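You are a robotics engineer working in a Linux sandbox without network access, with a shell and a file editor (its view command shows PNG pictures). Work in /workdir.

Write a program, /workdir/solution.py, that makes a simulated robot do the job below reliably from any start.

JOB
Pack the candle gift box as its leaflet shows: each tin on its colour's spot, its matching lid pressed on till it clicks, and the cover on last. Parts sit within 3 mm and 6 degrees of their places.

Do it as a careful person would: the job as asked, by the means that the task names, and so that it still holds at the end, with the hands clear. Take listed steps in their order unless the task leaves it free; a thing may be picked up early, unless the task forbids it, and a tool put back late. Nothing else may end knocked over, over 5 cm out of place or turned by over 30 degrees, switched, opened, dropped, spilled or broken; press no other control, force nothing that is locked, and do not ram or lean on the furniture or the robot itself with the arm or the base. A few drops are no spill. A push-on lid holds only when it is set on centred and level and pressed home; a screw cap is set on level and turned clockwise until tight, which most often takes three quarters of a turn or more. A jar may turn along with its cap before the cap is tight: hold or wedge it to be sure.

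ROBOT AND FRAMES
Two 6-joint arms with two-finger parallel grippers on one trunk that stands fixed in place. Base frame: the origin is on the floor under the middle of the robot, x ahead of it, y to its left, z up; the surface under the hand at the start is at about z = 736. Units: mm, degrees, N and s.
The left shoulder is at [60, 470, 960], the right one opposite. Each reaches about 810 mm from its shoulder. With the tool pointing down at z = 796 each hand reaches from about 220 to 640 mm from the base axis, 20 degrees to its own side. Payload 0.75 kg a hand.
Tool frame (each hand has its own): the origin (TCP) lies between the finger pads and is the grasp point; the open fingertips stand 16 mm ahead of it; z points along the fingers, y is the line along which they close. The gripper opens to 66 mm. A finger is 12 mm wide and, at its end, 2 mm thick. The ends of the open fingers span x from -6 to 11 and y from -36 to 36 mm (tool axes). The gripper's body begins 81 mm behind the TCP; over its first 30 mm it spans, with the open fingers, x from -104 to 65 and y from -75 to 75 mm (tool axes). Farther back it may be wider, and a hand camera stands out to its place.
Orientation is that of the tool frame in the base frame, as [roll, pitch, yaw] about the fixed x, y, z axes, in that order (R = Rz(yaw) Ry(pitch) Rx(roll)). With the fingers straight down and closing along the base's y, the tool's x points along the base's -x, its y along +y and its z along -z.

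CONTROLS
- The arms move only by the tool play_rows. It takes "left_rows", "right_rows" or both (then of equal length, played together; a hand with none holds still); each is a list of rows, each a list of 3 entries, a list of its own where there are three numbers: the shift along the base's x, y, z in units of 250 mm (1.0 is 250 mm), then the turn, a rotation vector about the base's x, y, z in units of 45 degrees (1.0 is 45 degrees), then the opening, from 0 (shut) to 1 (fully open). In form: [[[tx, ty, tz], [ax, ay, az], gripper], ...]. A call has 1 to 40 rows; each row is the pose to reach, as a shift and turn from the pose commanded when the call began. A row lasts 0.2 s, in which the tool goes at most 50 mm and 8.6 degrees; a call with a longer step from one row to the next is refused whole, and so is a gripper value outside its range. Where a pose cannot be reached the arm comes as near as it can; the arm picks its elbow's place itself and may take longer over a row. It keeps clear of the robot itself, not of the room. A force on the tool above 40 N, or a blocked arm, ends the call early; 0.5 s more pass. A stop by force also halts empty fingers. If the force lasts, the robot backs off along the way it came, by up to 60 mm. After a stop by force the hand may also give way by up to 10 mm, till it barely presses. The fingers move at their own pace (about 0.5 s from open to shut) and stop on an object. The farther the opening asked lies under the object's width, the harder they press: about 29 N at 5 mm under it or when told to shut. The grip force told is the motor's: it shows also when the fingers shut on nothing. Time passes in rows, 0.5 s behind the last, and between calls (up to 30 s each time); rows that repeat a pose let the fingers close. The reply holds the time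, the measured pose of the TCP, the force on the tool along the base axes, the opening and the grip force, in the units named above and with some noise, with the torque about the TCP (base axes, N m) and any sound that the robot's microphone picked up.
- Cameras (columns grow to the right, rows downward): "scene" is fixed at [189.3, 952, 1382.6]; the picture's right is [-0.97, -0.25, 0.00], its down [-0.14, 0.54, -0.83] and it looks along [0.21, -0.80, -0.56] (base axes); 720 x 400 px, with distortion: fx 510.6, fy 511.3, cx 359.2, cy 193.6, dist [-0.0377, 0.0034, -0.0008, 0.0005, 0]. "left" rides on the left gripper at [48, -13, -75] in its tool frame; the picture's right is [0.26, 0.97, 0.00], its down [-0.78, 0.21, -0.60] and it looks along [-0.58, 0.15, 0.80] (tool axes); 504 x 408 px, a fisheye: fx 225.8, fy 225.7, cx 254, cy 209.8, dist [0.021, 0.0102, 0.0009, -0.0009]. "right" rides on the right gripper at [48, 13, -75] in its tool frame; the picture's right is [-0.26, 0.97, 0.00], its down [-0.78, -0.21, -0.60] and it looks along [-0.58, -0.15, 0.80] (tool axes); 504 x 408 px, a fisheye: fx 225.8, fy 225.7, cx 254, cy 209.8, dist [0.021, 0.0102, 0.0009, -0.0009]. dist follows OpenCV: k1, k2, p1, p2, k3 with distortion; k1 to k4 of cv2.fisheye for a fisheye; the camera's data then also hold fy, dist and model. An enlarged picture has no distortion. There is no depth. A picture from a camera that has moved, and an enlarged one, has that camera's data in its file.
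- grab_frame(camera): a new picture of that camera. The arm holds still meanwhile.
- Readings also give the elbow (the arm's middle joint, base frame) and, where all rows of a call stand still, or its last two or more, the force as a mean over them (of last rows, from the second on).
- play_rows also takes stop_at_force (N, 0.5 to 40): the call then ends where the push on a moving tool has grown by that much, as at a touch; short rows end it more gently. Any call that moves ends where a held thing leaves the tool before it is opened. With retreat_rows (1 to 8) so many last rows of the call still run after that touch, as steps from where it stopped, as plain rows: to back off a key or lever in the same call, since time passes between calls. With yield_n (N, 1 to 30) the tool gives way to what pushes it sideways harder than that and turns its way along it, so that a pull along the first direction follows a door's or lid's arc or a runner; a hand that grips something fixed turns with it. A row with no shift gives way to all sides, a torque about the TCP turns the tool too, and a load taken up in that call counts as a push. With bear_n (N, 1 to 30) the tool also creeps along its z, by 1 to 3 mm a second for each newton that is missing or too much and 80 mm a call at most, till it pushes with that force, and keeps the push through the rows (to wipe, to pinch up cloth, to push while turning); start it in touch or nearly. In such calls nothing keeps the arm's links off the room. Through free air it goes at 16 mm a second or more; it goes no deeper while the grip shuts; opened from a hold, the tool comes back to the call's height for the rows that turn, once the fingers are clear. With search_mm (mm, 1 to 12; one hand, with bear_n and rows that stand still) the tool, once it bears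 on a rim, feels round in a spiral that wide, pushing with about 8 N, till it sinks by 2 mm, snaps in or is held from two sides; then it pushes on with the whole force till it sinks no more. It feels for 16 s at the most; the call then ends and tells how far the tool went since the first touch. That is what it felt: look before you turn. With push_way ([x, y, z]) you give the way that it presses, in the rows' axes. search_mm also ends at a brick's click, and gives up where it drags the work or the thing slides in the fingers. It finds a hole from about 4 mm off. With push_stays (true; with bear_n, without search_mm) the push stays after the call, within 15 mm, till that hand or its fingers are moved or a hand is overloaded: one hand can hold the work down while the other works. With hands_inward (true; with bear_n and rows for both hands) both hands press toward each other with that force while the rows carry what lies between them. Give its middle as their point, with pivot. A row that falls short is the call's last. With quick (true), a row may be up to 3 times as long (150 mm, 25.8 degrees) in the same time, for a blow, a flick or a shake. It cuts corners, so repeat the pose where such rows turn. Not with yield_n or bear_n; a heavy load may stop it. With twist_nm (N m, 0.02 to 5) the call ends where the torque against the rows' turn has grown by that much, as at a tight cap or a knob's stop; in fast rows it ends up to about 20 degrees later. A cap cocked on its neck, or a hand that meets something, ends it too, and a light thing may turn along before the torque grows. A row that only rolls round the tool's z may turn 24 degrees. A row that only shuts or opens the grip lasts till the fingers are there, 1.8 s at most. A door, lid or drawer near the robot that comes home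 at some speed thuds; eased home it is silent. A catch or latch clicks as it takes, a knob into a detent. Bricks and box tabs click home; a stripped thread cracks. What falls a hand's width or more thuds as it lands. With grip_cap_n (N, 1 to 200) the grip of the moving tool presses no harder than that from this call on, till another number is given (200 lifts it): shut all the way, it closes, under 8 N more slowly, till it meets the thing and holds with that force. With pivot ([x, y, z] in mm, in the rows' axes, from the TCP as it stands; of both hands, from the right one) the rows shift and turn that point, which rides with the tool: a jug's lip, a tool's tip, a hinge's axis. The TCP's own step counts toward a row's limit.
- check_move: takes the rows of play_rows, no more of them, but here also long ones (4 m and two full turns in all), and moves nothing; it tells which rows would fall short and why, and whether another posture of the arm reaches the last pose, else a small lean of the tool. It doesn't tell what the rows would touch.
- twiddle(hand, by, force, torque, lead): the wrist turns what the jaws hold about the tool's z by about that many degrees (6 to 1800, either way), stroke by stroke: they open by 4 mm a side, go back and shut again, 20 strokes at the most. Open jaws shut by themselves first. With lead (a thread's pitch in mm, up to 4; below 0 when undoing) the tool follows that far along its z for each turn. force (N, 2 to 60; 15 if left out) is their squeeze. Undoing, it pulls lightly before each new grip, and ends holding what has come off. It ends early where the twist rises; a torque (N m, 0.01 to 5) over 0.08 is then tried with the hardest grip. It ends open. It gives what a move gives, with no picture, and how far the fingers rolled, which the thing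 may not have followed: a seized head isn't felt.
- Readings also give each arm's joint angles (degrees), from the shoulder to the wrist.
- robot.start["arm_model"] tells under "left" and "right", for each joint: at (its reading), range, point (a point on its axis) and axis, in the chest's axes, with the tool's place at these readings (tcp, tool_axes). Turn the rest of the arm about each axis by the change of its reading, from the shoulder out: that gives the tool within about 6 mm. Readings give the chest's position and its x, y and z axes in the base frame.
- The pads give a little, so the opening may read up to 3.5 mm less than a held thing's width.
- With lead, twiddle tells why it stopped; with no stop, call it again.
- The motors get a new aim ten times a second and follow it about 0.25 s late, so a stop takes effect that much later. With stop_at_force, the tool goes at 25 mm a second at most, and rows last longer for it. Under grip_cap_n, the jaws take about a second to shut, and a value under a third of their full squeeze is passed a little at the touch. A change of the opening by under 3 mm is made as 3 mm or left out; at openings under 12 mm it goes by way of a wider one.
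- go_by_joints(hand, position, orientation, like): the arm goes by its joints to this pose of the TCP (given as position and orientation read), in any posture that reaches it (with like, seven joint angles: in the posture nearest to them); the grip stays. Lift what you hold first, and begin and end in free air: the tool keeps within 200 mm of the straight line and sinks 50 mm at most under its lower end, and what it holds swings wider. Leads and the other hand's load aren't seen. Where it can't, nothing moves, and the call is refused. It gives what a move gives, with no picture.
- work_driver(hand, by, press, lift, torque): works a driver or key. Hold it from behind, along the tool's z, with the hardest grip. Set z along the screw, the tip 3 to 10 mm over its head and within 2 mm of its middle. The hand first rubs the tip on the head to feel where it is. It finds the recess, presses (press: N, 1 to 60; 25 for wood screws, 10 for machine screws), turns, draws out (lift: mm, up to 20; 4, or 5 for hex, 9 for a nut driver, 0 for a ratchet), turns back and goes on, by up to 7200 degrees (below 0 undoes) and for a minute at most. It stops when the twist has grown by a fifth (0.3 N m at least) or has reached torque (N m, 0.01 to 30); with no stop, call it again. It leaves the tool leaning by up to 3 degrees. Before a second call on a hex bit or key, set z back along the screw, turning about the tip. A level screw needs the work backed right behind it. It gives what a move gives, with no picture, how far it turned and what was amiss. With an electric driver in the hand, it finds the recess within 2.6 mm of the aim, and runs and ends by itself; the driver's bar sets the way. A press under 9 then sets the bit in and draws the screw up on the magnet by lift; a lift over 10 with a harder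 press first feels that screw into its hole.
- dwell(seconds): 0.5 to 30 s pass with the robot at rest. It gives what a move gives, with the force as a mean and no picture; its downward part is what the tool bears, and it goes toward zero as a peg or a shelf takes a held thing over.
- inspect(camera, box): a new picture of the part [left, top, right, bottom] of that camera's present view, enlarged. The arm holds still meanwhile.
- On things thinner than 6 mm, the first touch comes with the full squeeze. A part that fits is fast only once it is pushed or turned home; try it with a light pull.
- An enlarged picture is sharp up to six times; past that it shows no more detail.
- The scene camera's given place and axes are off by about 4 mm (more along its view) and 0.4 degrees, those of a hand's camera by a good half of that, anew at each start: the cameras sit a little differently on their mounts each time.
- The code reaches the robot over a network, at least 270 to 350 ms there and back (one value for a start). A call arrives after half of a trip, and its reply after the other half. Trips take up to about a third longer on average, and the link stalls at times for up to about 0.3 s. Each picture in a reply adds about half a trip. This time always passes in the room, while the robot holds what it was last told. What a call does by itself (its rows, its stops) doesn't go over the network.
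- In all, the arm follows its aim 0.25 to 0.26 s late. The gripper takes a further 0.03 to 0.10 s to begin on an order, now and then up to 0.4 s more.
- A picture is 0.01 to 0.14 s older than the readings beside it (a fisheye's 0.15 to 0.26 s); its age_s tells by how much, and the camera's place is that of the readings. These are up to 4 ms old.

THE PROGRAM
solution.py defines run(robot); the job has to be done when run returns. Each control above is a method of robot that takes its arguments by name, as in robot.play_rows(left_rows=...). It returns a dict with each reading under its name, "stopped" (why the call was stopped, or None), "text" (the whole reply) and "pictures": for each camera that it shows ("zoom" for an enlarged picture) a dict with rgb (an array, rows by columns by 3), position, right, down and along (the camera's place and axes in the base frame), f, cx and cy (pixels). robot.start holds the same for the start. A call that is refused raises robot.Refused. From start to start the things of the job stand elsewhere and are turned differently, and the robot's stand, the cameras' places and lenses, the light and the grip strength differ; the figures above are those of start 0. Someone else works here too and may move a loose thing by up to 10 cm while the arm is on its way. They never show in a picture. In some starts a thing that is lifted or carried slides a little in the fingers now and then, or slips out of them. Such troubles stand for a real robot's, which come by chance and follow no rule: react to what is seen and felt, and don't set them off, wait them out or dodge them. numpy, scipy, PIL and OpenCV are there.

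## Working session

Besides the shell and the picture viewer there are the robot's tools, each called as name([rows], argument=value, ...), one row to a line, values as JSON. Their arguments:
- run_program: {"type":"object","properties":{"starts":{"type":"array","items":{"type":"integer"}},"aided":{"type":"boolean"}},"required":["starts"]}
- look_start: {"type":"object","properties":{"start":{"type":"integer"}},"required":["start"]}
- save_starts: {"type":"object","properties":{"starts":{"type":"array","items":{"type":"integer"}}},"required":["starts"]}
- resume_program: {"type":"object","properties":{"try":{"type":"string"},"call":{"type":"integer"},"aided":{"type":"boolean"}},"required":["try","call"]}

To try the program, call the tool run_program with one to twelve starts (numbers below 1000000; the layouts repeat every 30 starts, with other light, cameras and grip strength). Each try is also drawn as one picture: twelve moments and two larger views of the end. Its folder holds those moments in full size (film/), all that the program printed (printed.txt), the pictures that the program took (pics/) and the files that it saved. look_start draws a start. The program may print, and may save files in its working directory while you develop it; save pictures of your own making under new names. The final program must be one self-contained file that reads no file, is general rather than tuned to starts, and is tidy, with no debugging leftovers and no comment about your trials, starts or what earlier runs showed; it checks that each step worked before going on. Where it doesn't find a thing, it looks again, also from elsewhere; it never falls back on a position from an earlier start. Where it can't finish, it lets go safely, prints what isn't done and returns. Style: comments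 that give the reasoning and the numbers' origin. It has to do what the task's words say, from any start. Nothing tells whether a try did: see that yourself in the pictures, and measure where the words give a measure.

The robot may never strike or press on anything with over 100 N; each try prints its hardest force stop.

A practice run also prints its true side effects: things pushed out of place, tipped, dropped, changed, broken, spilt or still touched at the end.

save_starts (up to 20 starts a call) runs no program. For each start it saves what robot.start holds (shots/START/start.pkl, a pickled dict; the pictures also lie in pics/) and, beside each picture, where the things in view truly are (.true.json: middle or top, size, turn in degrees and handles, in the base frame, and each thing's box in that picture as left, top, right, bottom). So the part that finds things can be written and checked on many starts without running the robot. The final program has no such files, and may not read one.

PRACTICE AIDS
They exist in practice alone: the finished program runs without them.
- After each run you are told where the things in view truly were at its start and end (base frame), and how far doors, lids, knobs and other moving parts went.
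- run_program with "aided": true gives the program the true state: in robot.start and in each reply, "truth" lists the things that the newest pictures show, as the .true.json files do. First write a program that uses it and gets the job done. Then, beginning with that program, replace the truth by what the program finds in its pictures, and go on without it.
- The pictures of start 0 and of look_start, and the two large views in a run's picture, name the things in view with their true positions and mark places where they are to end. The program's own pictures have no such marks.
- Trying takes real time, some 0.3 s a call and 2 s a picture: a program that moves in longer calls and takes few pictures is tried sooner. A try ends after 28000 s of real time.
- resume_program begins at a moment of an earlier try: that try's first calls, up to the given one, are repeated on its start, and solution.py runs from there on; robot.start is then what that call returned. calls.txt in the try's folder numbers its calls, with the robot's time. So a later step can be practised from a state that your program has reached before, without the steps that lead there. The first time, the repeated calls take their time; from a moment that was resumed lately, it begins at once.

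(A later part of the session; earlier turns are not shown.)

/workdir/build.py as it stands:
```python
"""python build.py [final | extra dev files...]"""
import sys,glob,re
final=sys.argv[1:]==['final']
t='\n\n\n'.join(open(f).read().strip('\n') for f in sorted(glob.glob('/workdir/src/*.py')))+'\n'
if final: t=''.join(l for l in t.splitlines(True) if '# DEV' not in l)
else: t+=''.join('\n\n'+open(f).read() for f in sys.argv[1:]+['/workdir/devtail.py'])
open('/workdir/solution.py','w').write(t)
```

```bash
cd /workdir && cat src/80_job.py
```

```text
# ---------------------------------------------------------------- handling

# Close to its shoulder and this high over the table, a hand is out of everything's way.
PERCH_RADIUS, PERCH_HEIGHT = 235.0, 220.0
FINGERTIP = np.array([7.0, 0.0, 15.7])


def in_hand(body, watched=True):
    """The doubt about a held thing; the pads fix it along their own line.

    The hand's own camera cannot tell a thing's tilt, and sees a divider only edge on.
    Unless the other hand watches, it is best to trust the grip in these.
    """
    if body.kind == "divider":
        return spread(1.5, 0.4, 1.5, 1, 1.5, 0.7) * (1 if watched else 0.1)
    return spread(2, 1, 2, *((1.5, 2.5) if watched else (0.4, 0.4)), 0 if body.colour else 1.5)


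class Hands:
    """The single actions: looking, taking, setting down and pressing."""

    def __init__(self, robot):
        self.scene = scene = Scene(robot)
        self.robot, self.world, self.arms, self.planner = robot, scene.world, scene.arms, Planner(scene)

    def perch(self, arm, yaw=0):
        above = flat(*arm.shoulder[:2], self.scene.table.local[2, 3] + PERCH_HEIGHT, yaw)
        return above @ pose((PERCH_RADIUS, 0, 0), STRAIGHT_DOWN)

    def other(self, arm):
        return self.arms["left" if arm.hand == "right" else "right"]

    def travel(self, arm, goal):
        if arm.is_contorted():
            arm.unwind(self.perch(arm))
        arm.go(*self.planner.route(arm, goal))

    def park(self, arm):
        goal = self.perch(arm)
        if norm(goal[:3, 3] - arm.pose[:3, 3]) > 30:
            self.travel(arm, goal)

    def make_way(self, arm, point):
        """Park the other arm, unless it is a good way off on its own side."""
        side = 1 if arm.hand == "left" else -1
        if side * (point[1] - self.other(arm).pose[1, 3]) < 330:
            self.park(self.other(arm))

    # -- looking

    def survey(self):
        """Find the box, then view the table round it with both hands, which also calibrates them."""
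        scene, planner = self.scene, self.planner
        for hand, arm in self.arms.items():
            scene.digest(scene.take(arm, self.robot.start["pictures"][hand]))
        for arm in self.arms.values():
            arm.go(self.perch(arm))
        for yaw, arm in itertools.product((0, 35, -35, 70, -70), self.arms.values()):
            if not scene.box.known:
                arm.go(raised(self.perch(arm, yaw), 80))
                scene.look(arm)
        if not scene.box.known:
            raise Trouble("the box is nowhere to be seen")
        for arm in sorted(self.arms.values(), key=lambda a: norm(a.shoulder - scene.box.pose[:3, 3])):
            # Till the leaflet is found, it is taken to stand right behind the box.
            planner.mark_ends(scene.leaflet.pose if scene.leaflet.known else scene.box.pose @ flat(0, BOX_HALF[1]))
            self.park(self.other(arm))
            for view in planner.varied_views(arm, self.spots((-110, -30)), 7):
                with contextlib.suppress(Trouble):  # one view more or less does not matter
                    self.travel(arm, view)
                    scene.look(arm)
        scene.calibrate()

    def spots(self, depths):
        """Spots along the table, so far behind the box. A view takes in some 200 mm round its spot."""
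        return apply(self.scene.box.pose, grid(range(-240, 401, 160), depths, 0))

    def glance(self, point, turn=0):
        """Look at a spot with whichever hand gets nearest; gives a list of at most one picture."""
        for distance, lean in GLANCES:
            for arm in sorted(self.arms.values(), key=lambda a: norm(a.shoulder - point)):
                goal = self.planner.viewpoint(arm, point, distance, lean, turn)
                if goal is not None:
                    self.make_way(arm, goal[:3, 3])
                    arm.opening = 1.0
                    self.travel(arm, goal)
                    return [self.scene.look(arm)]
        return []

    def find(self, body, seat):
        """Look for a thing where it last was, then all over the table.

        A thing with a seat is one that is handled: it may have fallen over, or into that seat.
        """
        scene, last = self.scene, apply(body.pose, body.middle)

        def fallen(hint, least):
            if seat is None or not pictures:
                return None
            hints = [hint, body.pose if body.known and not body.astray else None, seat.pose]
            return scene.seek_fallen(body, pictures, [T for T in hints if T is not None], least)

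        note('FIND', body.name, last)  # DEV
        # Far from the kit there may be a wall or other people's things.
        kit = [*self.planner.ground, *(b.pose[:2, 3] for b in scene.things if b.known and b is not scene.leaflet)]
        spots = [spot for spot in self.spots((-150, 10, 170)) if norm(kit - spot[:2], axis=1).min() < 130]
        spots.sort(key=lambda spot: norm((spot - last)[:2]))
        for spot in ([last] if body.known else []) + spots:
            pictures = self.glance(spot)
            if not pictures:
                continue
            if scene.seen(body) and not body.upset:
                return
            # One view can only hint at how a thing lies; it takes others to be sure.
            T = fallen(None, POSSIBLE)
            if T is None and spot is not last:
                continue
            pictures = pictures if T is None else []
            for turn in (40, -40, 0):
                if len(pictures) < 3:
                    pictures += self.glance(spot if T is None else apply(T, body.middle), turn)
                if scene.seen(body) and not body.upset:
                    return
            T = fallen(T, LIKELY)
            if T is not None:
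                scene.adopt(body, T, pictures)
                return
            if body.parent is scene.box:    # it was seen to go in, and it lies nowhere near: it is hidden
                body.astray = False
                return
        raise Trouble(f"the {body.name} is nowhere to be seen")

    def post_watcher(self, arm, seat):
        """Have the other hand's camera face a seat from the side; gives that arm or None."""
        watcher = self.other(arm)
        for distance, lean in WATCHES:
            goal = self.planner.viewpoint(watcher, seat.pose[:3, 3], distance, lean)
            if goal is not None and norm(goal[:3, 3] - arm.pose[:3, 3]) > 230:
                if norm(goal[:3, 3] - watcher.pose[:3, 3]) > 15:
                    self.travel(watcher, goal)
                return watcher
        return None

    # -- taking

    def clasp(self, body, move):
        """Close the fingers on a thing as planned; gives its pose in the hand."""
        scene, (_, arm, grip, held, _) = self.scene, move
        tool = self.planner.stance(arm, body, held, body.pose, grip.gap)[1]
        if tool is None:
            raise Trouble(f"the {body.name} cannot be taken as planned")
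        on_body = inv(body.pose) @ tool
        clear = min(apply(body.pose, body.corners)[:, 2].max() - apply(tool, PAD)[2], 20) + 9
        # The fingers come down on either side of the thing, also if it is tilted.
        way = unit(UP - tool[2, 1] * tool[:3, 1])

        def goal(height):
            return pose(way * height) @ body.pose @ on_body @ inv(arm.tool.local)

        def look():
            scene.look(arm)
            # A thing that has fallen over may show nothing but bare metal, which tells nothing.
            there = scene.seen(body, SHADED) or tilt_of(body.pose) > UPRIGHT and not scene.missed(body)
            if not there or norm((body.pose @ on_body - tool)[:3, 3]) > 10:
                body.astray = not scene.seen(body)
                raise Trouble(f"the {body.name} is not where it was")

        self.make_way(arm, tool[:3, 3])
        arm.opening = 1.0
        self.travel(arm, goal(clear + 25))
        look()
        arm.opening = grip.gap / FULL_GAP
        arm.go(goal(clear), step=12, learn=0.8)
        look()
        arm.settle(goal(clear), 2.0)
        arm.go(goal(0), step=6)
        arm.settle(goal(0), 1.3)
        arm.grip(0, grip_cap_n=grip.force)
        note('gripped', body.name, arm.gap, tw(twist_to(arm.pose, goal(0))), arm.force)  # DEV
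        # The pads give, so the gap reads up to 3.5 mm less than the width.
        if not max(0.6, grip.width - 3.5) < arm.gap < grip.width + 1.5:
            body.upset = body.parent is scene.table and body.kind in GRIPS
            raise Trouble(f"the fingers did not close well on the {body.name}")
        local = inv(arm.tool.pose) @ body.pose @ on_body @ held
        local[1, 3] -= apply(local, grip.point)[1]
        return local

    def take(self, body, move):
        arm = move.arm
        self.world.put(body, arm.tool, 0.4 * in_hand(body, not body.colour), self.clasp(body, move))
        arm.held, arm.held_gap, arm.held_width, body.play = body, arm.gap, move.grip.width, in_hand(body)

    def slide(self, body, move):
        """Draw a thing over the table to a seat near by."""
        arm = move.arm
        self.clasp(body, move)
        body.astray = True
        arm.go(raised(move.seat.pose @ inv(body.pose) @ arm.pose, 0.5), step=5, learn=0)
        self.world.put(body, self.scene.table, standing(body), move.seat.local)
        arm.grip(move.grip.gap)
        arm.go(raised(arm.pose, 40), step=10, learn=0)
        arm.grip(FULL_GAP)
        self.scene.look(arm)

    # -- setting down

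    def set_down(self, arm, seat, carry=True):
        """Bring the held thing to a seat, let it in, let go, and see that it sits there."""
        scene, body = self.scene, arm.held
        gap = arm.held_width + LET_GO
        tool = self.planner.stance(arm, body, body.local, seat.pose, gap, MARGINS + NO_MARGIN)[1] if carry else arm.pose
        if tool is None:
            raise Trouble(f"the {body.name} cannot be put there as it is held")
        local = seat.local @ flat(0, 0, 0, yaw_of(inv(seat.pose) @ tool @ body.local))
        if not body.colour:
            local = local @ flat(0, 0, 0, -wrap(yaw_of(local) - yaw_of(seat.local), 180))
        holder = next((b for b in (scene.box, scene.rack) if b in seat.parent.lineage()), None)
        # The hand's own camera sees a divider edge on, and lids and the cover hide their seats from it.
        watched = holder is not None and body.kind not in ("tin", "candle")

        def goal(height):
            return raised(seat.parent.pose @ local @ inv(arm.tool.local @ body.local), height)

        def look():
            pictures, seen = [], holder is None
            if watcher:
                corners = body.bounds.corners
                pictures.append(scene.peer(watcher, np.vstack([apply(body.pose, corners), apply(seat.pose, corners)])))
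                note('  peer', scene.report.get(body), scene.report.get(holder), 'off', tw(twist_to(np.eye(4), inv(seat.parent.pose @ local) @ body.pose)))  # DEV
                seen = scene.seen(holder, SHADED)
            pictures.append(scene.look(arm))
            note('  own', scene.report.get(body), scene.report.get(seat.parent), 'off', tw(twist_to(np.eye(4), inv(seat.parent.pose @ local) @ body.pose)), 'slid', arm.held and tw(twist_to(first, body.local)), arm.gap, arm.force)  # DEV
            if arm.held and not (seen or scene.seen(holder, SHADED)) and (watcher or scene.missed(holder)):
                holder.astray = True
                raise Trouble(f"the {holder.name} is not where it was")
            return pictures

        def follow():
            self.world.loosen(body, 0.3 * in_hand(body, watcher))
            look()

        first = body.local  # DEV
        if carry:
            arm.go(raised(arm.pose, 25), step=10, learn=0.8)
        watcher = self.post_watcher(arm, seat) if watched else None
        if carry:
            if not watcher:
                self.make_way(arm, seat.pose[:3, 3])
            self.travel(arm, goal(seat.mouth + 22))
            if watched:     # this hand may only now have left the best place to watch from
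                watcher = self.post_watcher(arm, seat)
            self.world.loosen(body, in_hand(body, watcher))
            look()
            arm.go(goal(seat.mouth + 6), step=8, learn=0.8)
        follow()
        self.let_in(arm, seat, goal, follow)
        if seat.middle:
            self.true_up(arm, seat, follow)

        arm.held = None
        on_table = seat.parent is scene.table
        off = apply(inv(seat.parent.pose) @ body.pose, body.middle) - apply(local, body.middle)
        shift = flat(*off[:2]) if on_table or seat.middle else np.eye(4)
        play = seat.play if not on_table else standing(body) if tilt_of(local) < 1 else anyhow(body)
        self.world.put(body, seat.parent, play, shift @ local)
        arm.grip(gap, grip_cap_n=200)
        arm.go(raised(arm.pose, 28 if tilt_of(local) < 1 else 45), step=10, learn=0)
        arm.grip(FULL_GAP)
        if seat.parent is scene.box:
            scene.packed(body)
        pictures = look()
        found = scene.gauge(body, pictures[::-1] if body.kind == "divider" else pictures)
        note('placed', body.name, np.array(seat.error(body, body.pose)))  # DEV
        if on_table:    # unless it stands on its foot, it may have toppled or rolled
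            body.upset = found is None or tilt_of(local) > 1
        elif found is None or not seat.takes(body, body.parent.pose @ found):
            self.unseat(body, found)
            raise Trouble(f"the {body.name} does not sit right")

    def put_by(self, arm):
        """The last resort: lower a held thing onto whatever is under it, and let go."""
        height = np.inf
        while arm.pose[2, 3] < height - 1.5:
            height = arm.pose[2, 3]
            arm.go(raised(arm.pose, -7), step=7, learn=0)
        self.unseat(arm.held)
        arm.held = None
        arm.grip(arm.held_width + LET_GO + 4, grip_cap_n=200)
        arm.back_off(50)

    def unseat(self, body, local=None):
        """Give up what is assumed about a thing, so that it is looked at afresh."""
        T = body.parent.pose @ (body.local if local is None else local)
        self.world.put(body, self.scene.table, anyhow(body), inv(self.scene.table.pose) @ T)
        body.astray = body.upset = True

    def let_in(self, arm, seat, goal, follow):
        """Line the held thing up and lower it in stages; where it catches, lift and try again.

        The arm yields 1 mm to 1.4 N, so a stage of 9 mm presses with 13 N at most.
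        """
        body, on_table = arm.held, seat.parent is self.scene.table
        for attempt in range(8 if body.kind == "divider" else 4):
            arm.settle(goal(seat.mouth + 2), seat.within, 6)
            for height in [*np.arange(seat.mouth - 9, 4, -9), 0.7 if seat.middle else -1.5]:
                arm.go(goal(height), step=20, learn=0)
                short = arm.pose[2, 3] - goal(height)[2, 3]
                note('  down', float(height), 'short', float(short), arm.force)  # DEV
                if short > 7 or short > 4 and arm.force[2] > 4.5:
                    break
            else:
                if arm.pose[2, 3] - goal(0)[2, 3] > 2:
                    arm.push(apply(arm.pose, PAD), -4 * UP)
                    note('  shove', arm.pose[2, 3] - goal(0)[2, 3], arm.force)  # DEV
            for holder in (self.scene.box, self.scene.rack):
                if holder in seat.parent.lineage():
                    self.world.loosen(holder, 0.4 * standing(holder))
            follow()
            _, height, turn = seat.error(body, body.pose)
            # On the bare table, what stops a thing early can only be its own lowest corner.
            if height < seat.proud + 6 * attempt * on_table and (on_table or turn < 5):
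                return
            note('BLOCKED')  # DEV
            arm.go(goal(seat.mouth + 7), step=8, learn=0)
            follow()
        raise Trouble(f"the {body.name} does not go in")

    def true_up(self, arm, seat, follow):
        """Shift a thing that is in, and still held, to the middle of its compartment."""
        body, box = arm.held, self.scene.box
        for _ in range(4):
            offset = (apply(box.pose, (*seat.middle, 0)) - apply(body.pose, body.middle))[:2]
            note('  true', offset)  # DEV
            if norm(offset) < 1.1:
                return
            arm.edge(flat(*offset, 0.5 - seat.error(body, body.pose)[1]) @ arm.pose, 0.9)
            if body.kind == "lid":      # it takes its tin along
                seat.parent.local = flat(*(inv(box.pose) @ body.pose)[:2, 3], BOX_FLOOR)
            follow()

    def press(self, arm, lid):
        """Press on a lid's middle with the shut fingertips, harder and harder till it clicks."""
        axes, top = arm.pose[:3, :3], apply(lid.pose, UP * LID_HEIGHT)

        def goal(height):
            return pose(top + UP * height, axes) @ pose(-FINGERTIP)

        arm.grip(0)
        arm.go(goal(8), step=8, learn=0.8)
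        arm.settle(goal(3), 1.5)
        # Push fits take up to about 25 N, and the robot stops at 40 N.
        for force in (7, 12, 18, 24, 29, 34):
            if not arm.clicked:
                arm.push(top, arm.force * (0.3, 0.3, 1) - UP * force)
                note('PUSH', force, arm.force, tw(twist_to(goal(0), arm.pose)))  # DEV
        arm.go(goal(22), step=10, learn=0)
        arm.grip(FULL_GAP)
```

```bash
cd /workdir && cat src/90_run.py
```

```text
# ---------------------------------------------------------------- the job

TURNS = 12          # actions spent on one part before the job is given up
LAST_TRY = 5        # at putting a held thing aside properly, before it is just let down
CENTRED = 2.0       # mm; leaves a millimetre of the allowed three for the cameras' error
# Shifts and turns of the box, well short of the 5 cm and 30 degrees by which a thing may end out of place.
DRAWS = list(itertools.product([(0, 0, 0), *ring(18, 0, 8), *ring(36, 0, 12)], (0, -11, 11, -21, 21)))


class Job(Hands):
    """Works through the leaflet, always at the first step that is not seen to be done."""

    def __init__(self, robot):
        super().__init__(robot)
        scene, box, depth = self.scene, self.scene.box, BOX_RIM - BOX_FLOOR
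        places = [flat(WELL_MIDDLE, 0, BOX_FLOOR)] + [flat(x, 0, BOX_FLOOR, 90) for x in CROSSINGS]
        # How well each is lined up is about half of its clearance.
        self.seats = {d: Seat(box, T, depth, 0.8, play=spread(0.5, 0.3, 0, 0.6, 0, 0.15))
                      for d, T in zip(scene.dividers, places)}
        for c, tin in scene.tins.items():
            self.seats[tin] = Seat(box, flat(*SPOTS[c], BOX_FLOOR), depth, 1.1,
                                   play=spread(1.2, 1.2, 0, 0, 0, 0), middle=SPOTS[c])
        for c, lid in scene.lids.items():
            # An unpressed lid rests 1.5 mm high.
            self.seats[lid] = Seat(scene.tins[c], flat(0, 0, LID_SEAT + 1.5), TIN_TOP - LID_SEAT, 0.9, 4.0,
                                   middle=SPOTS[c])
        pocket = (np.mean(POCKET_X), 0)
        self.seats[scene.matchbox] = Seat(box, flat(*pocket, BOX_FLOOR, 90), depth, 1.1,
                                          play=spread(1.5, 1, 0, 0, 0, 0.8), middle=pocket)
        # The box's walls centre the cover. It rests on the lids, so shifting it would drag the tins.
        self.seats[scene.cover] = Seat(box, flat(0, 0, COVER_SEAT), 32, 1.0, play=spread(0.8, 0.8, 0, 0, 0, 0.5))
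        self.current = None     # the part that is being worked on
        self.box_home = None    # where the box stood before it was first drawn
        self.turns = dict.fromkeys([*self.seats, None], 0)
        self.centrings, self.draws = dict.fromkeys(self.seats, 0), dict.fromkeys(self.seats, 0)

    def is_in(self, body):
        seat = self.seats[body]
        return body.parent is seat.parent and seat.error(body, body.pose)[0] < PITCH / 2

    def is_askew(self, body):
        """Neither in a seat nor standing on the table."""
        return body.parent is self.scene.table and (tilt_of(body.local) > 1 or body.local[2, 3] > 1)

    def is_done(self, body):
        if body.kind == "lid":
            return body not in self.scene.things
        seat, allowed = self.seats[body], CENTRED if self.centrings[body] < 2 else 3.0
        return self.is_in(body) and (not seat.middle or seat.error(body, body.pose)[0] < allowed)

    def to_do(self):
        """The contents are checked before the cover goes on; after that they are hidden."""
        return [] if self.is_in(self.scene.cover) else [body for body in self.seats if not self.is_done(body)]

    def take_stock(self):
        """Find whatever is missing. A part that lies in its seat belongs to it."""
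        scene = self.scene
        # What has fallen comes first, as it may hide other things; a fallen cover can hide them all.
        for body in sorted(scene.things, key=lambda b: not b.upset):
            if not body.known or body.upset or body.astray and not self.is_askew(scene.cover):
                self.find(body, self.seats.get(body))
        for body, seat in self.seats.items():
            if body.parent is scene.table and seat.takes(body, body.pose):
                E = inv(seat.pose) @ body.pose
                self.world.put(body, seat.parent, seat.play, seat.local @ flat(*E[:2, 3] * bool(seat.middle)))
                if seat.parent is scene.box:
                    scene.packed(body)

    def plan(self, body):
        """The next move toward its seat for a part that is about upright."""
        if tilt_of(body.pose) > UPRIGHT:
            return Move()
        stops = self.planner.free_seats(body, self.arms.values())
        if body.kind == "divider":  # it stands only in a slot, so it is passed on by the slot of its twin
            stops = [self.seats[d] for d in self.scene.dividers if d.solids is body.solids and not self.is_in(d)]
        box, solids = self.scene.box, self.scene.box.solids
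        if body.kind == "matchbox":     # it goes in beside the candles, also if they are yet to come
            box.shape(solids + [Drum(LID_RADIUS + 1, (0, BOX_FLOOR + LID_SEAT + LID_HEIGHT), c, SPOTS[c])
                                for c, tin in self.scene.tins.items() if not self.is_in(tin)])
        move = self.planner.deliver(body, self.seats[body], stops)
        box.shape(solids)
        return move

    def choose(self, bodies):
        """Tins may go in in any order, and so may lids: one that is hard to get at waits,
        since the others may be in its way."""
        best = (bodies[0], Move())
        for body in bodies:
            move = self.plan(body)
            note('PLAN', body.name, move.cost, move.arm and (move.arm.hand, round(180 - tilt_of(move.held)), move.seat.parent.name, move.seat.pose[:2, 3], round(tilt_of(move.seat.pose))))  # DEV
            if move.cost < EASY:
                return body, move
            if move.cost < best[1].cost:
                best = (body, move)
        return best

    def bring(self, body, move):
        if not move.arm:
            body.astray, body.upset = True, body.parent is self.scene.table
            raise Trouble(f"no arm can bring the {body.name} to its place")
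        note('MOVE', body.name, move.cost, move.seat.parent.name, round(tilt_of(move.seat.pose)))  # DEV
        self.take(body, move)
        move.arm.clicked = False
        self.set_down(move.arm, move.seat)
        if body.kind == "lid" and self.is_in(body):
            self.close(move.arm, body)

    def close(self, arm, lid):
        """Press a lid home. The click counts, even if the move then goes wrong."""
        tin = lid.parent
        try:
            self.press(arm, lid)
        finally:
            if arm.clicked:
                self.scene.closed(tin, lid)
        self.world.loosen(tin, tin.play)
        self.scene.look(arm)
        note('closed', self.scene.report.get(tin), np.array(self.seats[tin].error(tin, tin.pose)))  # DEV
        if not arm.clicked:
            raise Trouble(f"the {lid.name} did not click")

    def centre(self, body):
        """Shift a part to the middle of its compartment without taking it out."""
        seat = self.seats[body]._replace(mouth=0, within=0.8)
        note('CENTRE', body.name, seat.error(body, body.pose)[0])  # DEV
        self.centrings[body] += 1
        move = self.planner.deliver(body, seat, [])
        if not move.arm:
            raise Trouble(f"no hand gets at the {body.name}")
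        self.take(body, move)
        self.set_down(move.arm, seat, carry=False)

    def draw_box(self, moves):
        """Draw the box nearer, or round, if that makes some parts' moves much easier; tells if it did."""
        scene, planner, box = self.scene, self.planner, self.scene.box
        # Round things go in from any side, and nothing helps a thing that no hand gets at.
        costs = {b: move.cost for b, move in moves.items() if not b.colour and (move.arm or planner.holds(b, b.pose))}
        body = max(costs, key=costs.get, default=None)
        # Dividers have the least clearance, so they need the steadiest arm.
        if body is None or costs[body] < (STEADY if body.kind == "divider" else HARD) or self.draws[body] >= 2:
            return False
        self.draws[body] += 1
        contents, start = [b for b in scene.things if box in b.lineage()], box.local
        home = start if self.box_home is None else self.box_home
        holds, best = planner.holds(box, box.pose, WALL_GRIPS), Move(sum(costs.values()) - 4)
        for shift, turn in DRAWS:
            seat = Seat(scene.table, flat(*home[:3, 3] + shift, yaw_of(home) + turn))
            if planner.room(apply(seat.pose, skin(grid(*map(both, BOX_HALF), 10), 8)), 5, contents) > 0:
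                box.local = seat.local
                cost = sum(self.plan(b).cost for b in costs) + abs(turn) / 10
                box.local = start
                if cost < best.cost and (move := planner.join(box, holds, seat)).arm:
                    best = move._replace(cost=cost)
        if best.arm:
            note('DRAW', body.name, tw(twist_to(start, best.seat.local)), best.cost)  # DEV
            self.box_home = home
            self.slide(box, best)
        return bool(best.arm)

    def contents_in_order(self):
        """The last chance to see the contents, before the cover hides them."""
        for body in self.scene.things:
            if body.parent is self.scene.box:
                self.world.loosen(body, 0.5 * body.play)
        for turn in (25, -25):
            self.glance(self.scene.box.pose[:3, 3], turn)
        self.take_stock()
        return self.to_do() == [self.scene.cover]

    def advance(self):
        """Do one action toward the first step that is not done."""
        # What has fallen is first stood on the table, so that what it fell on can be checked.
        for body in filter(self.is_askew, self.to_do()):
            self.current, move = body, self.planner.clearing(body)
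            if move.arm:
                self.bring(body, move)
                return
        self.current = body = self.to_do()[0]
        # The tins leave the fingers no room at the box's wall, so it is first placed for what comes after them.
        if body.kind == "tin" and not any(map(self.is_in, self.scene.tins.values())):
            if self.draw_box({b: self.plan(b) for b in (self.scene.matchbox, self.scene.cover)}):
                return
        if self.is_in(body) and body.kind != "lid":
            self.centre(body)
        elif body is not self.scene.cover or self.contents_in_order():
            rest = [b for b in self.to_do()[1:] if b.colour and b.kind == body.kind and not self.is_in(b)]
            self.current, move = self.choose([body] + rest)
            if not self.draw_box({self.current: move}):
                self.bring(self.current, move)

    def spare_seat(self, arm):
        """Somewhere to put a held thing aside, the way up that it is held."""
        scene, body = self.scene, arm.held
        if body.kind == "divider":
            return Seat(scene.rack, flat(0, RACK_SLOTS[scene.dividers.index(body)], RACK_FLOOR), 9, 0.8, play=IN_RACK)
        for seat in self.planner.free_seats(body, self.arms.values()):
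            if tilt_of(body.pose) > 45:
                seat = laid(body, seat, resting(body.pose))
            if self.planner.stance(arm, body, body.local, seat.pose, FULL_GAP)[0] < FAIR:
                return seat
        raise Trouble(f"there is no room for the {body.name}")

    def recover(self, failures):
        """Get both hands empty and into free air, after so many vain tries at that."""
        for arm in self.arms.values():
            if arm.held and not arm.holds():
                self.unseat(arm.held)
                arm.held = None
            if not arm.held and arm.opening == 0:
                arm.grip(arm.gap + LET_GO + 2, grip_cap_n=200)
            if arm.stopped or arm.pose[2, 3] < self.scene.table.local[2, 3] + BOW_TOP:
                arm.back_off(35)
        for arm in self.arms.values():
            # A divider that is let go anywhere but in a slot falls flat, and cannot be picked up again.
            if arm.held and failures >= (LAST_TRY if arm.held.kind == "divider" else 2):
                self.put_by(arm)
            elif arm.held:
                self.set_down(arm, self.spare_seat(arm))

    def work(self):
        self.survey()
        setbacks = 0    # in a row, without the hands coming free in between
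        while True:
            self.current = None
            try:
                if setbacks:
                    self.recover(setbacks - 1)
                setbacks = 0
                self.take_stock()
                if not len(self.planner.ground):
                    self.planner.map_table()
                    self.scene.leaflet.worth = 0
                if not self.to_do():
                    return
                self.advance()
            except Trouble as trouble:
                note('TROUBLE', trouble)  # DEV
                print(f"Setback: {trouble}")
                setbacks += 1
            self.turns[self.current] += 1
            if self.turns[self.current] >= TURNS:
                return

    def finish(self):
        for attempt in range(3):
            try:
                self.recover(attempt * LAST_TRY)
                for arm in self.arms.values():
                    self.park(arm)
                break
            except Trouble as trouble:
                print(f"Setback while clearing the hands: {trouble}")
        left = self.to_do()
        print("Not done: " + ", ".join(body.name for body in left) if left else "The gift box is packed.")


def run(robot):
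    job = Job(robot)
    try:
        job.work()
    except Exception as error:      # whatever it is, the hands must still let go
        note(traceback.format_exc())  # DEV
        print(f"The job was broken off: {error!r}")
    job.finish()
```

View /workdir/runs/050_start662621/film.png

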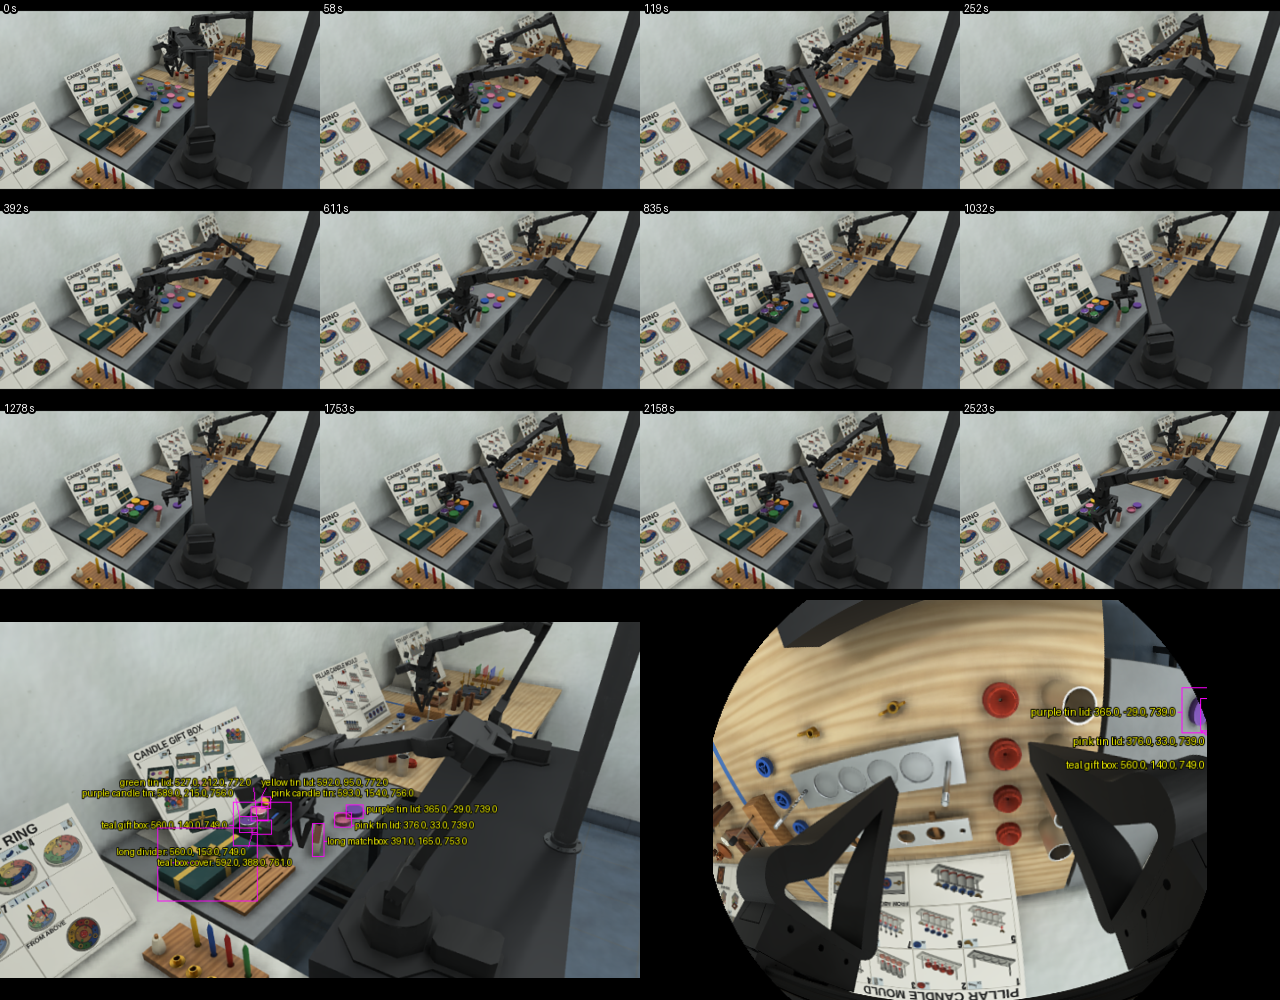

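```bash
cd /workdir && python build.py && cat devtail.py && cat src/50_arm.py
```

```text
import re,pickle,time,traceback
np.set_printoptions(suppress=True,precision=2,linewidth=200,legacy="1.25")
LOG=[];DEV={'t':0,'truth':{},'n':0,'save':True,'out':[]}
def note(*a):
    DEV['out'].append(f"[{len(LOG)-1} {DEV['t']:.0f}s] "+' '.join(f'{x:.2f}' if isinstance(x,float) else re.sub(r'(\.\d\d)\d+',r'\1',re.sub(r' +',' ',str(x))) for x in a))
    if not DEV['save']: print(DEV['out'][-1])
def tw(t): return np.r_[t[:3],degrees(t[3:])]
def tname(n): return {'teal gift box':'box','teal box cover':'cover','long matchbox':'matchbox'}.get(n) or n.replace('candle ','').replace('tin lid','lid')
class Logged:
    def __init__(s,robot):
        s.r=robot;s.start=robot.start;s.Refused=robot.Refused;LOG.append(('start',{},robot.start));s.see(robot.start)
    def see(s,r):
        DEV['t']=r.get('t',DEV['t'])
        for t in r.get('truth') or []: DEV['truth'][tname(t['name'])]=t
    def __getattr__(s,n):
        def f(**k):
            try: r=getattr(s.r,n)(**k)
            except s.Refused as e:
                LOG.append((n,k,str(e)));note('REFUSED',e);raise
            LOG.append((n,k,r));s.see(r)
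            if n not in('grab_frame','inspect','check_move'):
                x=[l for l in r['text'].split('\n') if not l.startswith(('t:','left_','right_','chest','left joints','right joints','stops so far','stopped'))]
                if x: note('TEXT',x)
            return r
        return f
def overlay(pic,W,sc=2):
    im=cv2.resize(pic.rgb.astype(np.uint8),None,fx=sc,fy=sc,interpolation=cv2.INTER_CUBIC)
    if hasattr(W,'last'):
        e,off,s,miss,found=W.last
        for p,f in zip(e['pixels']+e['across']*(off-miss)[:,:1],found): cv2.circle(im,tuple(((p+.5)*sc-.5).round().astype(int)),1,(0,255,0) if f else(255,0,0),-1)
    return im
_digest=Scene.digest
def digest(S,pic,search=True):
    arm=pic.arm;t0=time.time();L=arm.tool.pose;_digest(S,pic,search);tr=DEV['truth'];DEV['S']=S
    im=overlay(pic,S.world);DEV.setdefault('ov',{})[len(LOG)-1]=cv2.imencode('.jpg',im[...,::-1])[1]
    er={b.name:apply(b.pose,b.middle*(0,0,1))[:2]-tr[b.name]['centre'][:2] for b in S.things if b.known and b.name in tr and S.seen(b)}
    x=''
    if er and 'box' in tr:
        E=np.array(list(er.values()));x=f"err {np.median(E,0).round(1)} spread {norm(E-np.median(E,0),axis=1).max():.1f} dz {S.table.local[2,3]-tr['box']['foot_top_z'][0]:.1f}"
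    note('  look',arm.hand,f'{time.time()-t0:.1f}s jump',tw(twist_to(L,arm.tool.pose)).round(1),x,'missed',[(b.name,S.report[b][0],round(S.report[b][1],2).item()) for b in S.things if S.missed(b)],*(['unknown',u] if (u:=[b.name for b in S.things if not b.known]) else []))
    return pic
Scene.digest=digest
def verdict():
    """worst true offsets of the parts in the box frame, each from the last picture that showed it with the box"""
    rel={}
    for n,k,r in LOG:
        tr=isinstance(r,dict) and r.get('pictures') and r.get('truth') or []
        b=[t for t in tr if t['name']=='teal gift box']
        if not b: continue
        b=b[0];B=flat(*b['centre'][:2],b['foot_top_z'][0],b['yaw'])
        for t in tr:
            n=tname(t['name']);p=apply(inv(B),t['centre']);c=n.split()[0]
            w=(*SPOTS[c],24 if 'tin' in n else 40) if c in SPOTS and n.split()[-1] in('tin','lid') else {'matchbox':(91,0,24),'cover':(0,0,44),'long divider':(-13.5,0,17)}.get(n)
            if n=='short divider' and norm(p[:2])<70: n+=str(int(p[0]>-13));w=(CROSSINGS[p[0]<-13 and 1 or 0],0,17)
            if w and n!=DEV.get('skip'): rel[n]=(round(norm(p-w),1),t['tilt'])
    if rel: print('TRUE',len(rel),sorted(rel.items(),key=lambda x:-x[1][0])[:3],'tilt',max(v[1] for v in rel.values()))
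    o='\n'.join(DEV['out']);print({k:o.count('] '+k) for k in('BLOCKED','CENTRE','FIND','REFIT','DRAW')})
_run=run
def run(robot):
    try: _run(Logged(robot))
    except Exception: note(traceback.format_exc());print(traceback.format_exc()[-200:])
    finally:
        try: verdict()
        except Exception: print(traceback.format_exc()[-200:])
        if DEV['save']:
            open('notes.txt','w').write('\n'.join(DEV['out'])+'\n');pickle.dump(DEV.get('ov'),open('ov.pkl','wb'))
            for n,k,r in LOG:
                if isinstance(r,dict):
                    for p in r.get('pictures',{}).values(): p['rgb']=None
            pickle.dump(LOG,open('log.pkl','wb'))
# ---------------------------------------------------------------- the arms

class Trouble(Exception):
    """A step did not go as planned."""


JOINTS = [0, 1, 3, 4, 5, 6]     # the third of the seven readings belongs to no joint
WRIST_LENGTH = 200.0            # wrist to TCP, from the arm model
REACH = (180.0, 598.0)          # shoulder to wrist; the arm is straight at 606 mm
FULL_GAP = 66.0
TOUCH = 7.0                     # N upward; friction alone shows as 3 N
STRAIGHT_DOWN = np.diag([-1.0, 1.0, -1.0])
# A joint stops short of its aim by its friction, and hangs below it by its load
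# (for a lever of 500 mm). Both were measured by swinging the joints to and fro.
FRICTION = radians([0.18, 0.68, 0.38, 0.12, 0.10, 0.22])
SAG = radians([0.0, 1.15, 0.7, 3.0, 1.5, 0.0])
# N mm a radian, from how far the joints gave way under a push of 35 N.
STIFFNESS = np.array([240, 240, 240, 60, 70, 60]) * 1000.0
# The cameras' places in the tool frame, as the task gives them.
LENS_PLACE = {"left": (48, -13, -75), "right": (48, 13, -75)}


def tool_axes(yaw, lean):
    """Fingers down, camera facing yaw, the wrist leaning back from there (degrees).

    The fingers always close along a level line, so upright things stay upright.
    """
    return rot(UP * radians(yaw)) @ rot((0, -radians(lean), 0)) @ STRAIGHT_DOWN


def heading(T):
    """The yaw of tool_axes for a tool pose."""
    return degrees(np.arctan2(-T[0, 1], T[1, 1]))


def wrist_of(T):
    return T[:3, 3] - WRIST_LENGTH * T[:3, 2]


class Arm:
    """One arm. Its joints' zero errors and its camera's seat are part of the estimate."""

    solids, known = (), True

    def __init__(self, robot, world, hand):
        self.robot, self.world, self.hand = robot, world, hand
        start, model = robot.start, robot.start["arm_model"][hand]
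        chest = pose(start["chest position"], squared_up(np.array(start["chest axes"]).T))
        self.zero = radians(model["at"])[JOINTS]
        self.limits = radians(model["range"])[JOINTS]
        self.points = apply(chest, np.array(model["point"])[JOINTS])
        self.axes = unit(np.array(model["axis"])[JOINTS]) @ chest[:3, :3].T
        self.home = chest @ pose(model["tcp"], squared_up(np.array(model["tool_axes"]).T))
        self.shoulder = self.points[1]
        self.q = self.zero.copy()
        self.read(start)
        self.mount = inv(self.chain(self.q)[0]) @ Picture(self, start["pictures"][hand]).read

        self.parent = world.add("stand", [], None, pose(self.shoulder), spread(2, 2, 1, 0.6, 0.6, 0.3))
        self.offsets = np.zeros(6)
        world.enrol(self, radians([1.2, 0.7, 0.7, 3.5, 2.0, 2.0]))
        # However the joints are off, the fingertips are within some 5 mm of their reading.
        J, own = self.chain(self.q)[1][:3], np.ix_(self.index, self.index)
        world.cov[own] = inv(inv(world.cov[own]) + J.T @ J / 5 ** 2)
        self.tool = world.add("palm", [block(*b, "blind") for b in PALM], self, np.eye(4), np.zeros(6))
        self.lens = world.add("lens", [], self.tool, pose(LENS_PLACE[hand], self.mount[:3, :3]),
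                              spread(1.8, 1.8, 2.2, 0.3, 0.3, 0.3))
        self.fingers = {s: world.add("finger", finger_solids(s), self.tool, np.eye(4), np.zeros(6))
                        for s in (-1, 1)}
        self.set_fingers()

        # Rows count from the commanded pose, which is not told. At the start it points
        # straight down, and the arm hangs below it by its sag.
        aim = self.chain(self.q + self.sag(self.q))[0]
        self.command = pose(aim[:3, 3], tool_axes(heading(aim), 0))
        self.side = np.zeros(6)         # which way each joint last moved, from -1 to 1
        self.trim = np.zeros((2, 6))    # learnt extra aim, after moving down and after up
        self.opening = 1.0
        self.held, self.held_gap, self.held_width = None, 0.0, 0.0
        self.clicked = self.stopped = False

    # -- kinematics

    def chain(self, q):
        """The tool's pose, its Jacobian and the joints' axes for these angles."""
        T, points, axes = np.eye(4), [], []
        for axis, point, turn in zip(self.axes, self.points, q - self.zero):
            points.append(apply(T, point))
            axes.append(T[:3, :3] @ axis)
            R = rot(axis * turn)
            T = T @ pose(point - R @ point, R)
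        T, axes = T @ self.home, np.array(axes)
        return T, np.c_[np.cross(axes, T[:3, 3] - np.array(points)), axes].T

    def solve(self, T, q):
        """Joint angles near q for a pose of the bare chain, or None."""
        q = q.copy()
        for _ in range(40):
            now, J = self.chain(q)
            error = twist_to(now, T)
            if np.abs(error).max() < 1e-5:
                return q
            step = np.linalg.lstsq(J, error, rcond=None)[0]
            q += step * min(1.0, 0.3 / np.abs(step).max())
        return None

    def stand(self):
        return self.parent.pose @ pose(-self.shoulder)

    def true_pose(self, q):
        return self.stand() @ self.chain(q + self.offsets)[0]

    @property
    def pose(self):
        return self.true_pose(self.q)

    def sensitivity(self, points, pulls):
        (T, J), S = self.chain(self.q + self.offsets), self.stand()
        pulls, arms = pulls @ S[:3, :3], apply(inv(S), points) - T[:3, 3]
        return np.c_[pulls, np.cross(arms, pulls)] @ J

    def correct(self, change):
        self.offsets = self.offsets + change

    def lineage(self):
        return [self, self.parent]

    def stretch(self, T):
        return norm(wrist_of(T) - self.parent.local[:3, 3])

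    def bearing(self, point):
        """The direction from the shoulder to a point (degrees)."""
        x, y, _ = point - self.shoulder
        return degrees(np.arctan2(y, x))

    def swivels(self, T):
        """A heading's two parts: the turn of the whole arm, and that of the hand on it."""
        bearing = self.bearing(wrist_of(T))
        return bearing, wrap(heading(T) - bearing)

    def angles_for(self, T, near=None, margin=0.0):
        """The readings at which the tool truly has this pose, or None."""
        if near is None:    # elbow up, hand down; the two arms count their swivels opposite ways
            bearing, roll = np.sign(self.axes[0, 2]) * np.array(self.swivels(T))
            near = radians([bearing, 15, 85, 0, 80, -roll])
        q = self.solve(inv(self.stand()) @ T, near + self.offsets)
        if q is None:
            return None
        q -= self.offsets
        margin = radians(0.3 + margin)
        return q if ((q > self.limits[:, 0] + margin) & (q < self.limits[:, 1] - margin)).all() else None

    def reaches(self, T, margin=0.0):
        """In reach, and clear of the postures in which joints flip round: the wrist above
        the shoulder, and the straight wrist (mm, degrees)."""
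        radius = norm((wrist_of(T) - self.shoulder)[:2])
        if not REACH[0] < self.stretch(T) < REACH[1] - margin or radius < 150 + margin:
            return False
        q = self.angles_for(T, margin=0.5 + 0.35 * margin)
        return q is not None and q[4] > radians(8 + 0.4 * margin) and abs(q[3]) < radians(115 - margin)

    def is_contorted(self):
        """Whether the arm has got into one of those postures after all, or through it."""
        return self.q[1] < -radians(65) or self.q[4] < -radians(3) or abs(self.q[3]) > radians(140)

    def sag(self, q):
        """The hand's weight acts about 120 mm behind the TCP."""
        T, J = self.chain(q)
        return SAG * (J[2] + np.cross(J[3:].T, -120 * T[:3, 2])[:, 2]) / 500

    # -- moving

    def read(self, reply):
        h = self.hand
        T = pose(reply[h + "_position"],
                 Rotation.from_euler("xyz", reply[h + "_orientation"], degrees=True).as_matrix())
        self.q = radians(reply[h + "_joint angles"])[JOINTS]
        self.refine(T)
        self.gap = reply[h + "_finger_gap"]
        self.force = np.array(reply[h + "_ft_force"], float)

    def refine(self, T):
        """Angles are told to 0.1 degrees, a millimetre at the tool; a pose tells them finer."""
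        q = self.solve(T, self.q)
        if q is not None:
            self.q = q

    def set_fingers(self):
        for side, finger in self.fingers.items():
            finger.local = pose((0, side * self.gap / 2, 0))

    def aim(self, q):
        """The pose to command so that the joints come to rest at q."""
        up = (1 + self.side) / 2
        extra = self.sag(q) + FRICTION * self.side + (1 - up) * self.trim[0] + up * self.trim[1]
        return self.chain(q + extra)[0]

    def send(self, aims, **options):
        """Play commanded poses, split up as the limits of rows and calls demand."""
        steps, last = [], self.command
        for aim in aims:
            twist = twist_to(last, aim)
            n = int(max(norm(twist[:3]) / 48, degrees(norm(twist[3:])) / 8.4)) + 1
            steps += [twisted(last, twist * (i + 1) / n) for i in range(n)]
            last = aim
        for first in range(0, len(steps), 40):
            part = steps[first:first + 40]
            twists = [twist_to(self.command, T) for T in part]
            rows = [[(t[:3] / 250).tolist(), (degrees(t[3:]) / 45).tolist(), float(self.opening)]
                    for t in twists]
            try:
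                reply = self.robot.play_rows(**{self.hand + "_rows": rows}, **options)
            except self.robot.Refused as refusal:
                raise Trouble(f"a move was refused: {refusal}") from None
            self.read(reply)
            self.set_fingers()
            self.command = part[-1]
            self.clicked |= any(sound in str(reply.get("heard")) for sound in ("snap", "click"))
            if reply["stopped"]:
                # The robot now takes the measured pose for the commanded one.
                self.command, self.stopped = self.chain(self.q)[0], True
                raise Trouble(reply["stopped"].split(";")[0])
            if self.held and not self.holds():
                raise Trouble(f"the {self.held.name} has slipped out")
        return reply

    def holds(self):
        """Fingers that lose a thing close further."""
        return self.gap > max(0.4 * self.held_gap, self.held_gap - 6)

    def back_off(self, height):
        """Rise from a stop into free air, and tell from the joints what is commanded."""
        q = self.q
        self.send([raised(self.command, height * u) for u in (0.25, 0.5, 0.75, 1, 1, 1)])
        self.side = np.clip((self.q - q) / radians(0.3), -1, 1)
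        self.command, self.stopped = self.aim(self.q), False

    def follow(self, path, rest=2, learn=0.5):
        """Go through joint angles, aiming past each joint's friction; learn from the miss."""
        aims, last = [], self.q
        for q in path:
            before = self.side
            self.side = np.clip(before + (q - last) / radians(0.08), -1, 1)
            if not aims and np.abs((self.side - before) * FRICTION).max() > radians(0.3):
                aims.append(self.aim(last))     # take up the slack, so that all start together
            aims.append(self.aim(q))
            last = q
        start = self.q
        self.send(aims + aims[-1:] * rest)
        moved = (np.abs(self.side) == 1) & (np.ptp([start, *path], axis=0) > radians(0.25))
        miss = np.clip(last - self.q, -radians(1), radians(1)) * moved
        # A joint that never stirred lacked aim toward its goal, whichever way it was led last.
        side = np.where(np.abs(self.q - start) < radians(0.04), np.sign(miss), self.side)
        same = np.array([side < 0, side > 0])
        self.trim = np.clip(self.trim + learn * miss * np.where(same, 1, 0.4), -0.08, 0.08)

    def line(self, start, goal, step):
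        """Poses from start to goal, easing in and out. The wrist goes straight, so it
        stays in reach; the tool's height changes evenly."""
        turn = sum(self.swivels(goal)) - sum(self.swivels(start))
        lean = rotvec(rot(-UP * radians(turn)) @ goal[:3, :3] @ start[:3, :3].T)
        length = max(norm(goal[:3, 3] - start[:3, 3]), 6 * np.hypot(turn, degrees(norm(lean))))
        n = int(1.3 * length / step) + 1
        poses = []
        for u in np.arange(1, n + 1) / n:
            u -= 0.3 * np.sin(2 * np.pi * u) / (2 * np.pi)
            R = rot(UP * radians(turn) * u) @ rot(lean * u) @ start[:3, :3]
            place = (1 - u) * wrist_of(start) + u * wrist_of(goal) + WRIST_LENGTH * R[:, 2]
            place[2] = (1 - u) * start[2, 3] + u * goal[2, 3]
            poses.append(pose(place, R))
        return poses

    def across(self, start, goal):
        """Goals that lead from one pose to another: straight, if that stays well in reach,
        or else along the arc on which all joints turn evenly, which flips none of them."""
        line = self.line(start, goal, 25)
        if all(map(self.reaches, [start] + line)):
            return [goal]
        first, last = self.angles_for(start), self.angles_for(goal)
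        if first is None or last is None or min(first[4], last[4]) < radians(4):
            return []
        steps = max(len(line), int(degrees(np.abs(last - first).max()) / 8))
        return [self.true_pose(q) for q in np.linspace(first, last, steps + 1)[1:-1]] + [goal]

    def unwind(self, goal):
        """Rise, and go by the joints to a pose in free air, into the usual posture."""
        self.back_off(70)
        q = self.angles_for(goal)
        aim = self.aim(q)
        try:
            self.read(self.robot.go_by_joints(
                hand=self.hand, position=aim[:3, 3].tolist(), like=np.insert(degrees(q), 2, 0).tolist(),
                orientation=Rotation.from_matrix(aim[:3, :3]).as_euler("xyz", degrees=True).tolist()))
        except self.robot.Refused as refusal:
            raise Trouble(f"a move was refused: {refusal}") from None
        self.command = self.aim(self.q)
        self.back_off(20)

    def go(self, *goals, step=40.0, rest=2, learn=0.5):
        """Move the tool through true poses, step mm a row at most."""
        path, q, start = [], self.q, self.pose
        for goal in goals:
            for T in self.line(start, goal, step):
                q = self.angles_for(T, q)
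                if q is None:
                    raise Trouble(f"the {self.hand} arm cannot reach {T[:3, 3].round()}")
                path.append(q)
            start = goal
        self.follow(path, rest, learn)

    def settle(self, goal, within, tries=3):
        """Come to rest on a pose in free air, every joint ready to go on downward.

        An approach from the same side repeats within a millimetre, so each one is
        trimmed by the miss of the one before. After so many tries less and less is asked.
        """
        q, above = self.angles_for(goal, self.q), self.angles_for(raised(goal, 5), self.q)
        if q is None or above is None:
            raise Trouble(f"the {self.hand} arm cannot reach {goal[:3, 3].round()}")
        down = q - above
        side = np.where(np.abs(down) > radians(0.04), np.sign(down), np.where(self.side < 0, -1, 1))
        for attempt in range(tries + 10):
            error, allowed = twist_to(self.pose, goal), within * 1.2 ** max(0, attempt - tries)
            note('  settle', attempt, tw(error))  # DEV
            if norm(error[:2]) < allowed and abs(error[2]) < 1.5 * allowed and norm(error[3:]) < allowed / 80:
                return
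            if self.force[2] > TOUCH and error[2] < -2:
                raise Trouble(f"something is in the {self.hand} hand's way")
            past = np.clip(side * (self.q - q), 0, radians(0.7))
            back = side * (np.maximum(np.abs(down), radians(0.25)) + past)
            self.follow([q - back, q - back, q - back / 2, q], learn=max(0.3, 1 / (attempt + 1.5)))

    def edge(self, goal, within, tries=6):
        """Creep the last millimetres to a pose where there is no room to take a run-up."""
        for _ in range(tries):
            self.go(goal, learn=0.4)
            error = twist_to(self.pose, goal)
            note('  edge', tw(error), self.force)  # DEV
            if norm(error[:2]) < within and error[2] > -2 * within:
                return

    def grip(self, gap, **options):
        """Set the fingers' gap (mm) with the arm at rest."""
        self.opening = float(np.clip(gap / FULL_GAP, 0, 1))
        return self.send([self.command] * 3, **options)

    def push(self, point, more):
        """Add a force at a point of the hand that is in touch, without slipping sideways."""
        torque = self.sensitivity(point[None], np.asarray(more, float)[None])[0]
        q = self.solve(self.command, self.q)
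        aims = [self.chain(q + torque / STIFFNESS * u)[0] for u in (0.33, 0.67, 1, 1, 1)]
        return self.send(aims)
```

run_program(starts=[662621], aided=true)

```text
start 662621: the program ran to its end; ended at 1531 s after 766 calls; force stops 0; side effects: none; picture: runs/051_start662621/film.png
truly, at the start (base frame, mm): teal gift box middle [552.0, 143.0, 749.0], turned -87.0 degrees; long divider middle [487.0, 384.0, 751.0], turned -96.0 degrees; short divider middle [451.0, 387.0, 751.0], turned -96.0 degrees; short divider middle [415.0, 391.0, 751.0], turned -96.0 degrees; purple candle tin middle [619.0, -134.0, 753.0], turned -142.0 degrees; pink candle tin middle [436.0, -198.0, 753.0], turned -118.0 degrees; yellow candle tin middle [724.0, -182.0, 753.0], turned -77.0 degrees; green candle tin middle [528.0, -123.0, 753.0], turned -84.0 degrees; blue candle tin middle [536.0, -39.0, 753.0], turned -67.0 degrees; orange candle tin middle [520.0, -206.0, 753.0], turned -50.0 degrees; long matchbox middle [391.0, 165.0, 753.0], turned -68.0 degrees; teal box cover middle [592.0, 388.0, 761.0], turned -95.0 degrees; purple tin lid middle [365.0, -29.0, 739.0], turned -103.0 degrees; pink tin lid middle [450.0, -114.0, 739.0], turned -102.0 degrees; yellow tin lid middle [334.0, -193.0, 739.0], turned -93.0 degrees; green tin lid middle [411.0, 51.0, 739.0], turned -79.0 degrees
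truly, at the end (base frame, mm): teal gift box middle [555.0, 142.0, 749.0], turned -87.0 degrees; teal box cover middle [554.0, 141.0, 776.0], turned -87.0 degrees; red tip plug middle [314.0, -417.0, 743.0], turned -95.0 degrees; mould tube middle [322.0, -338.0, 767.0], turned -95.0 degrees; brass wing nut middle [286.0, -553.0, 743.0], turned -83.0 degrees; red tip plug middle [392.0, -424.0, 743.0], turned -95.0 degrees; green candle middle [296.0, 634.0, 792.0], turned -95.0 degrees; red candle middle [341.0, 629.0, 792.0], turned -95.0 degrees; mould tube middle [399.0, -345.0, 767.0], turned -95.0 degrees; blue candle middle [387.0, 625.0, 792.0], turned -95.0 degrees; yellow candle middle [433.0, 621.0, 792.0], turned -95.0 degrees; red tip plug middle [469.0, -432.0, 743.0], turned -95.0 degrees; mould stand middle [369.0, -631.0, 789.0], turned -95.0 degrees; mould tube middle [477.0, -353.0, 767.0], turned -95.0 degrees; divider rack middle [450.0, 387.0, 739.0], turned -96.0 degrees; candle rack middle [391.0, 653.0, 742.0], turned -95.0 degrees
The gift box is packed.
TRUE 15 [('yellow tin', (1.7, 0)), ('yellow lid', (1.7, 0)), ('cover', (1.4, 0))] tilt 0
{'BLOCKED': 1, 'CENTRE': 0, 'FIND': 0, 'REFIT': 3, 'DRAW': 0}
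```

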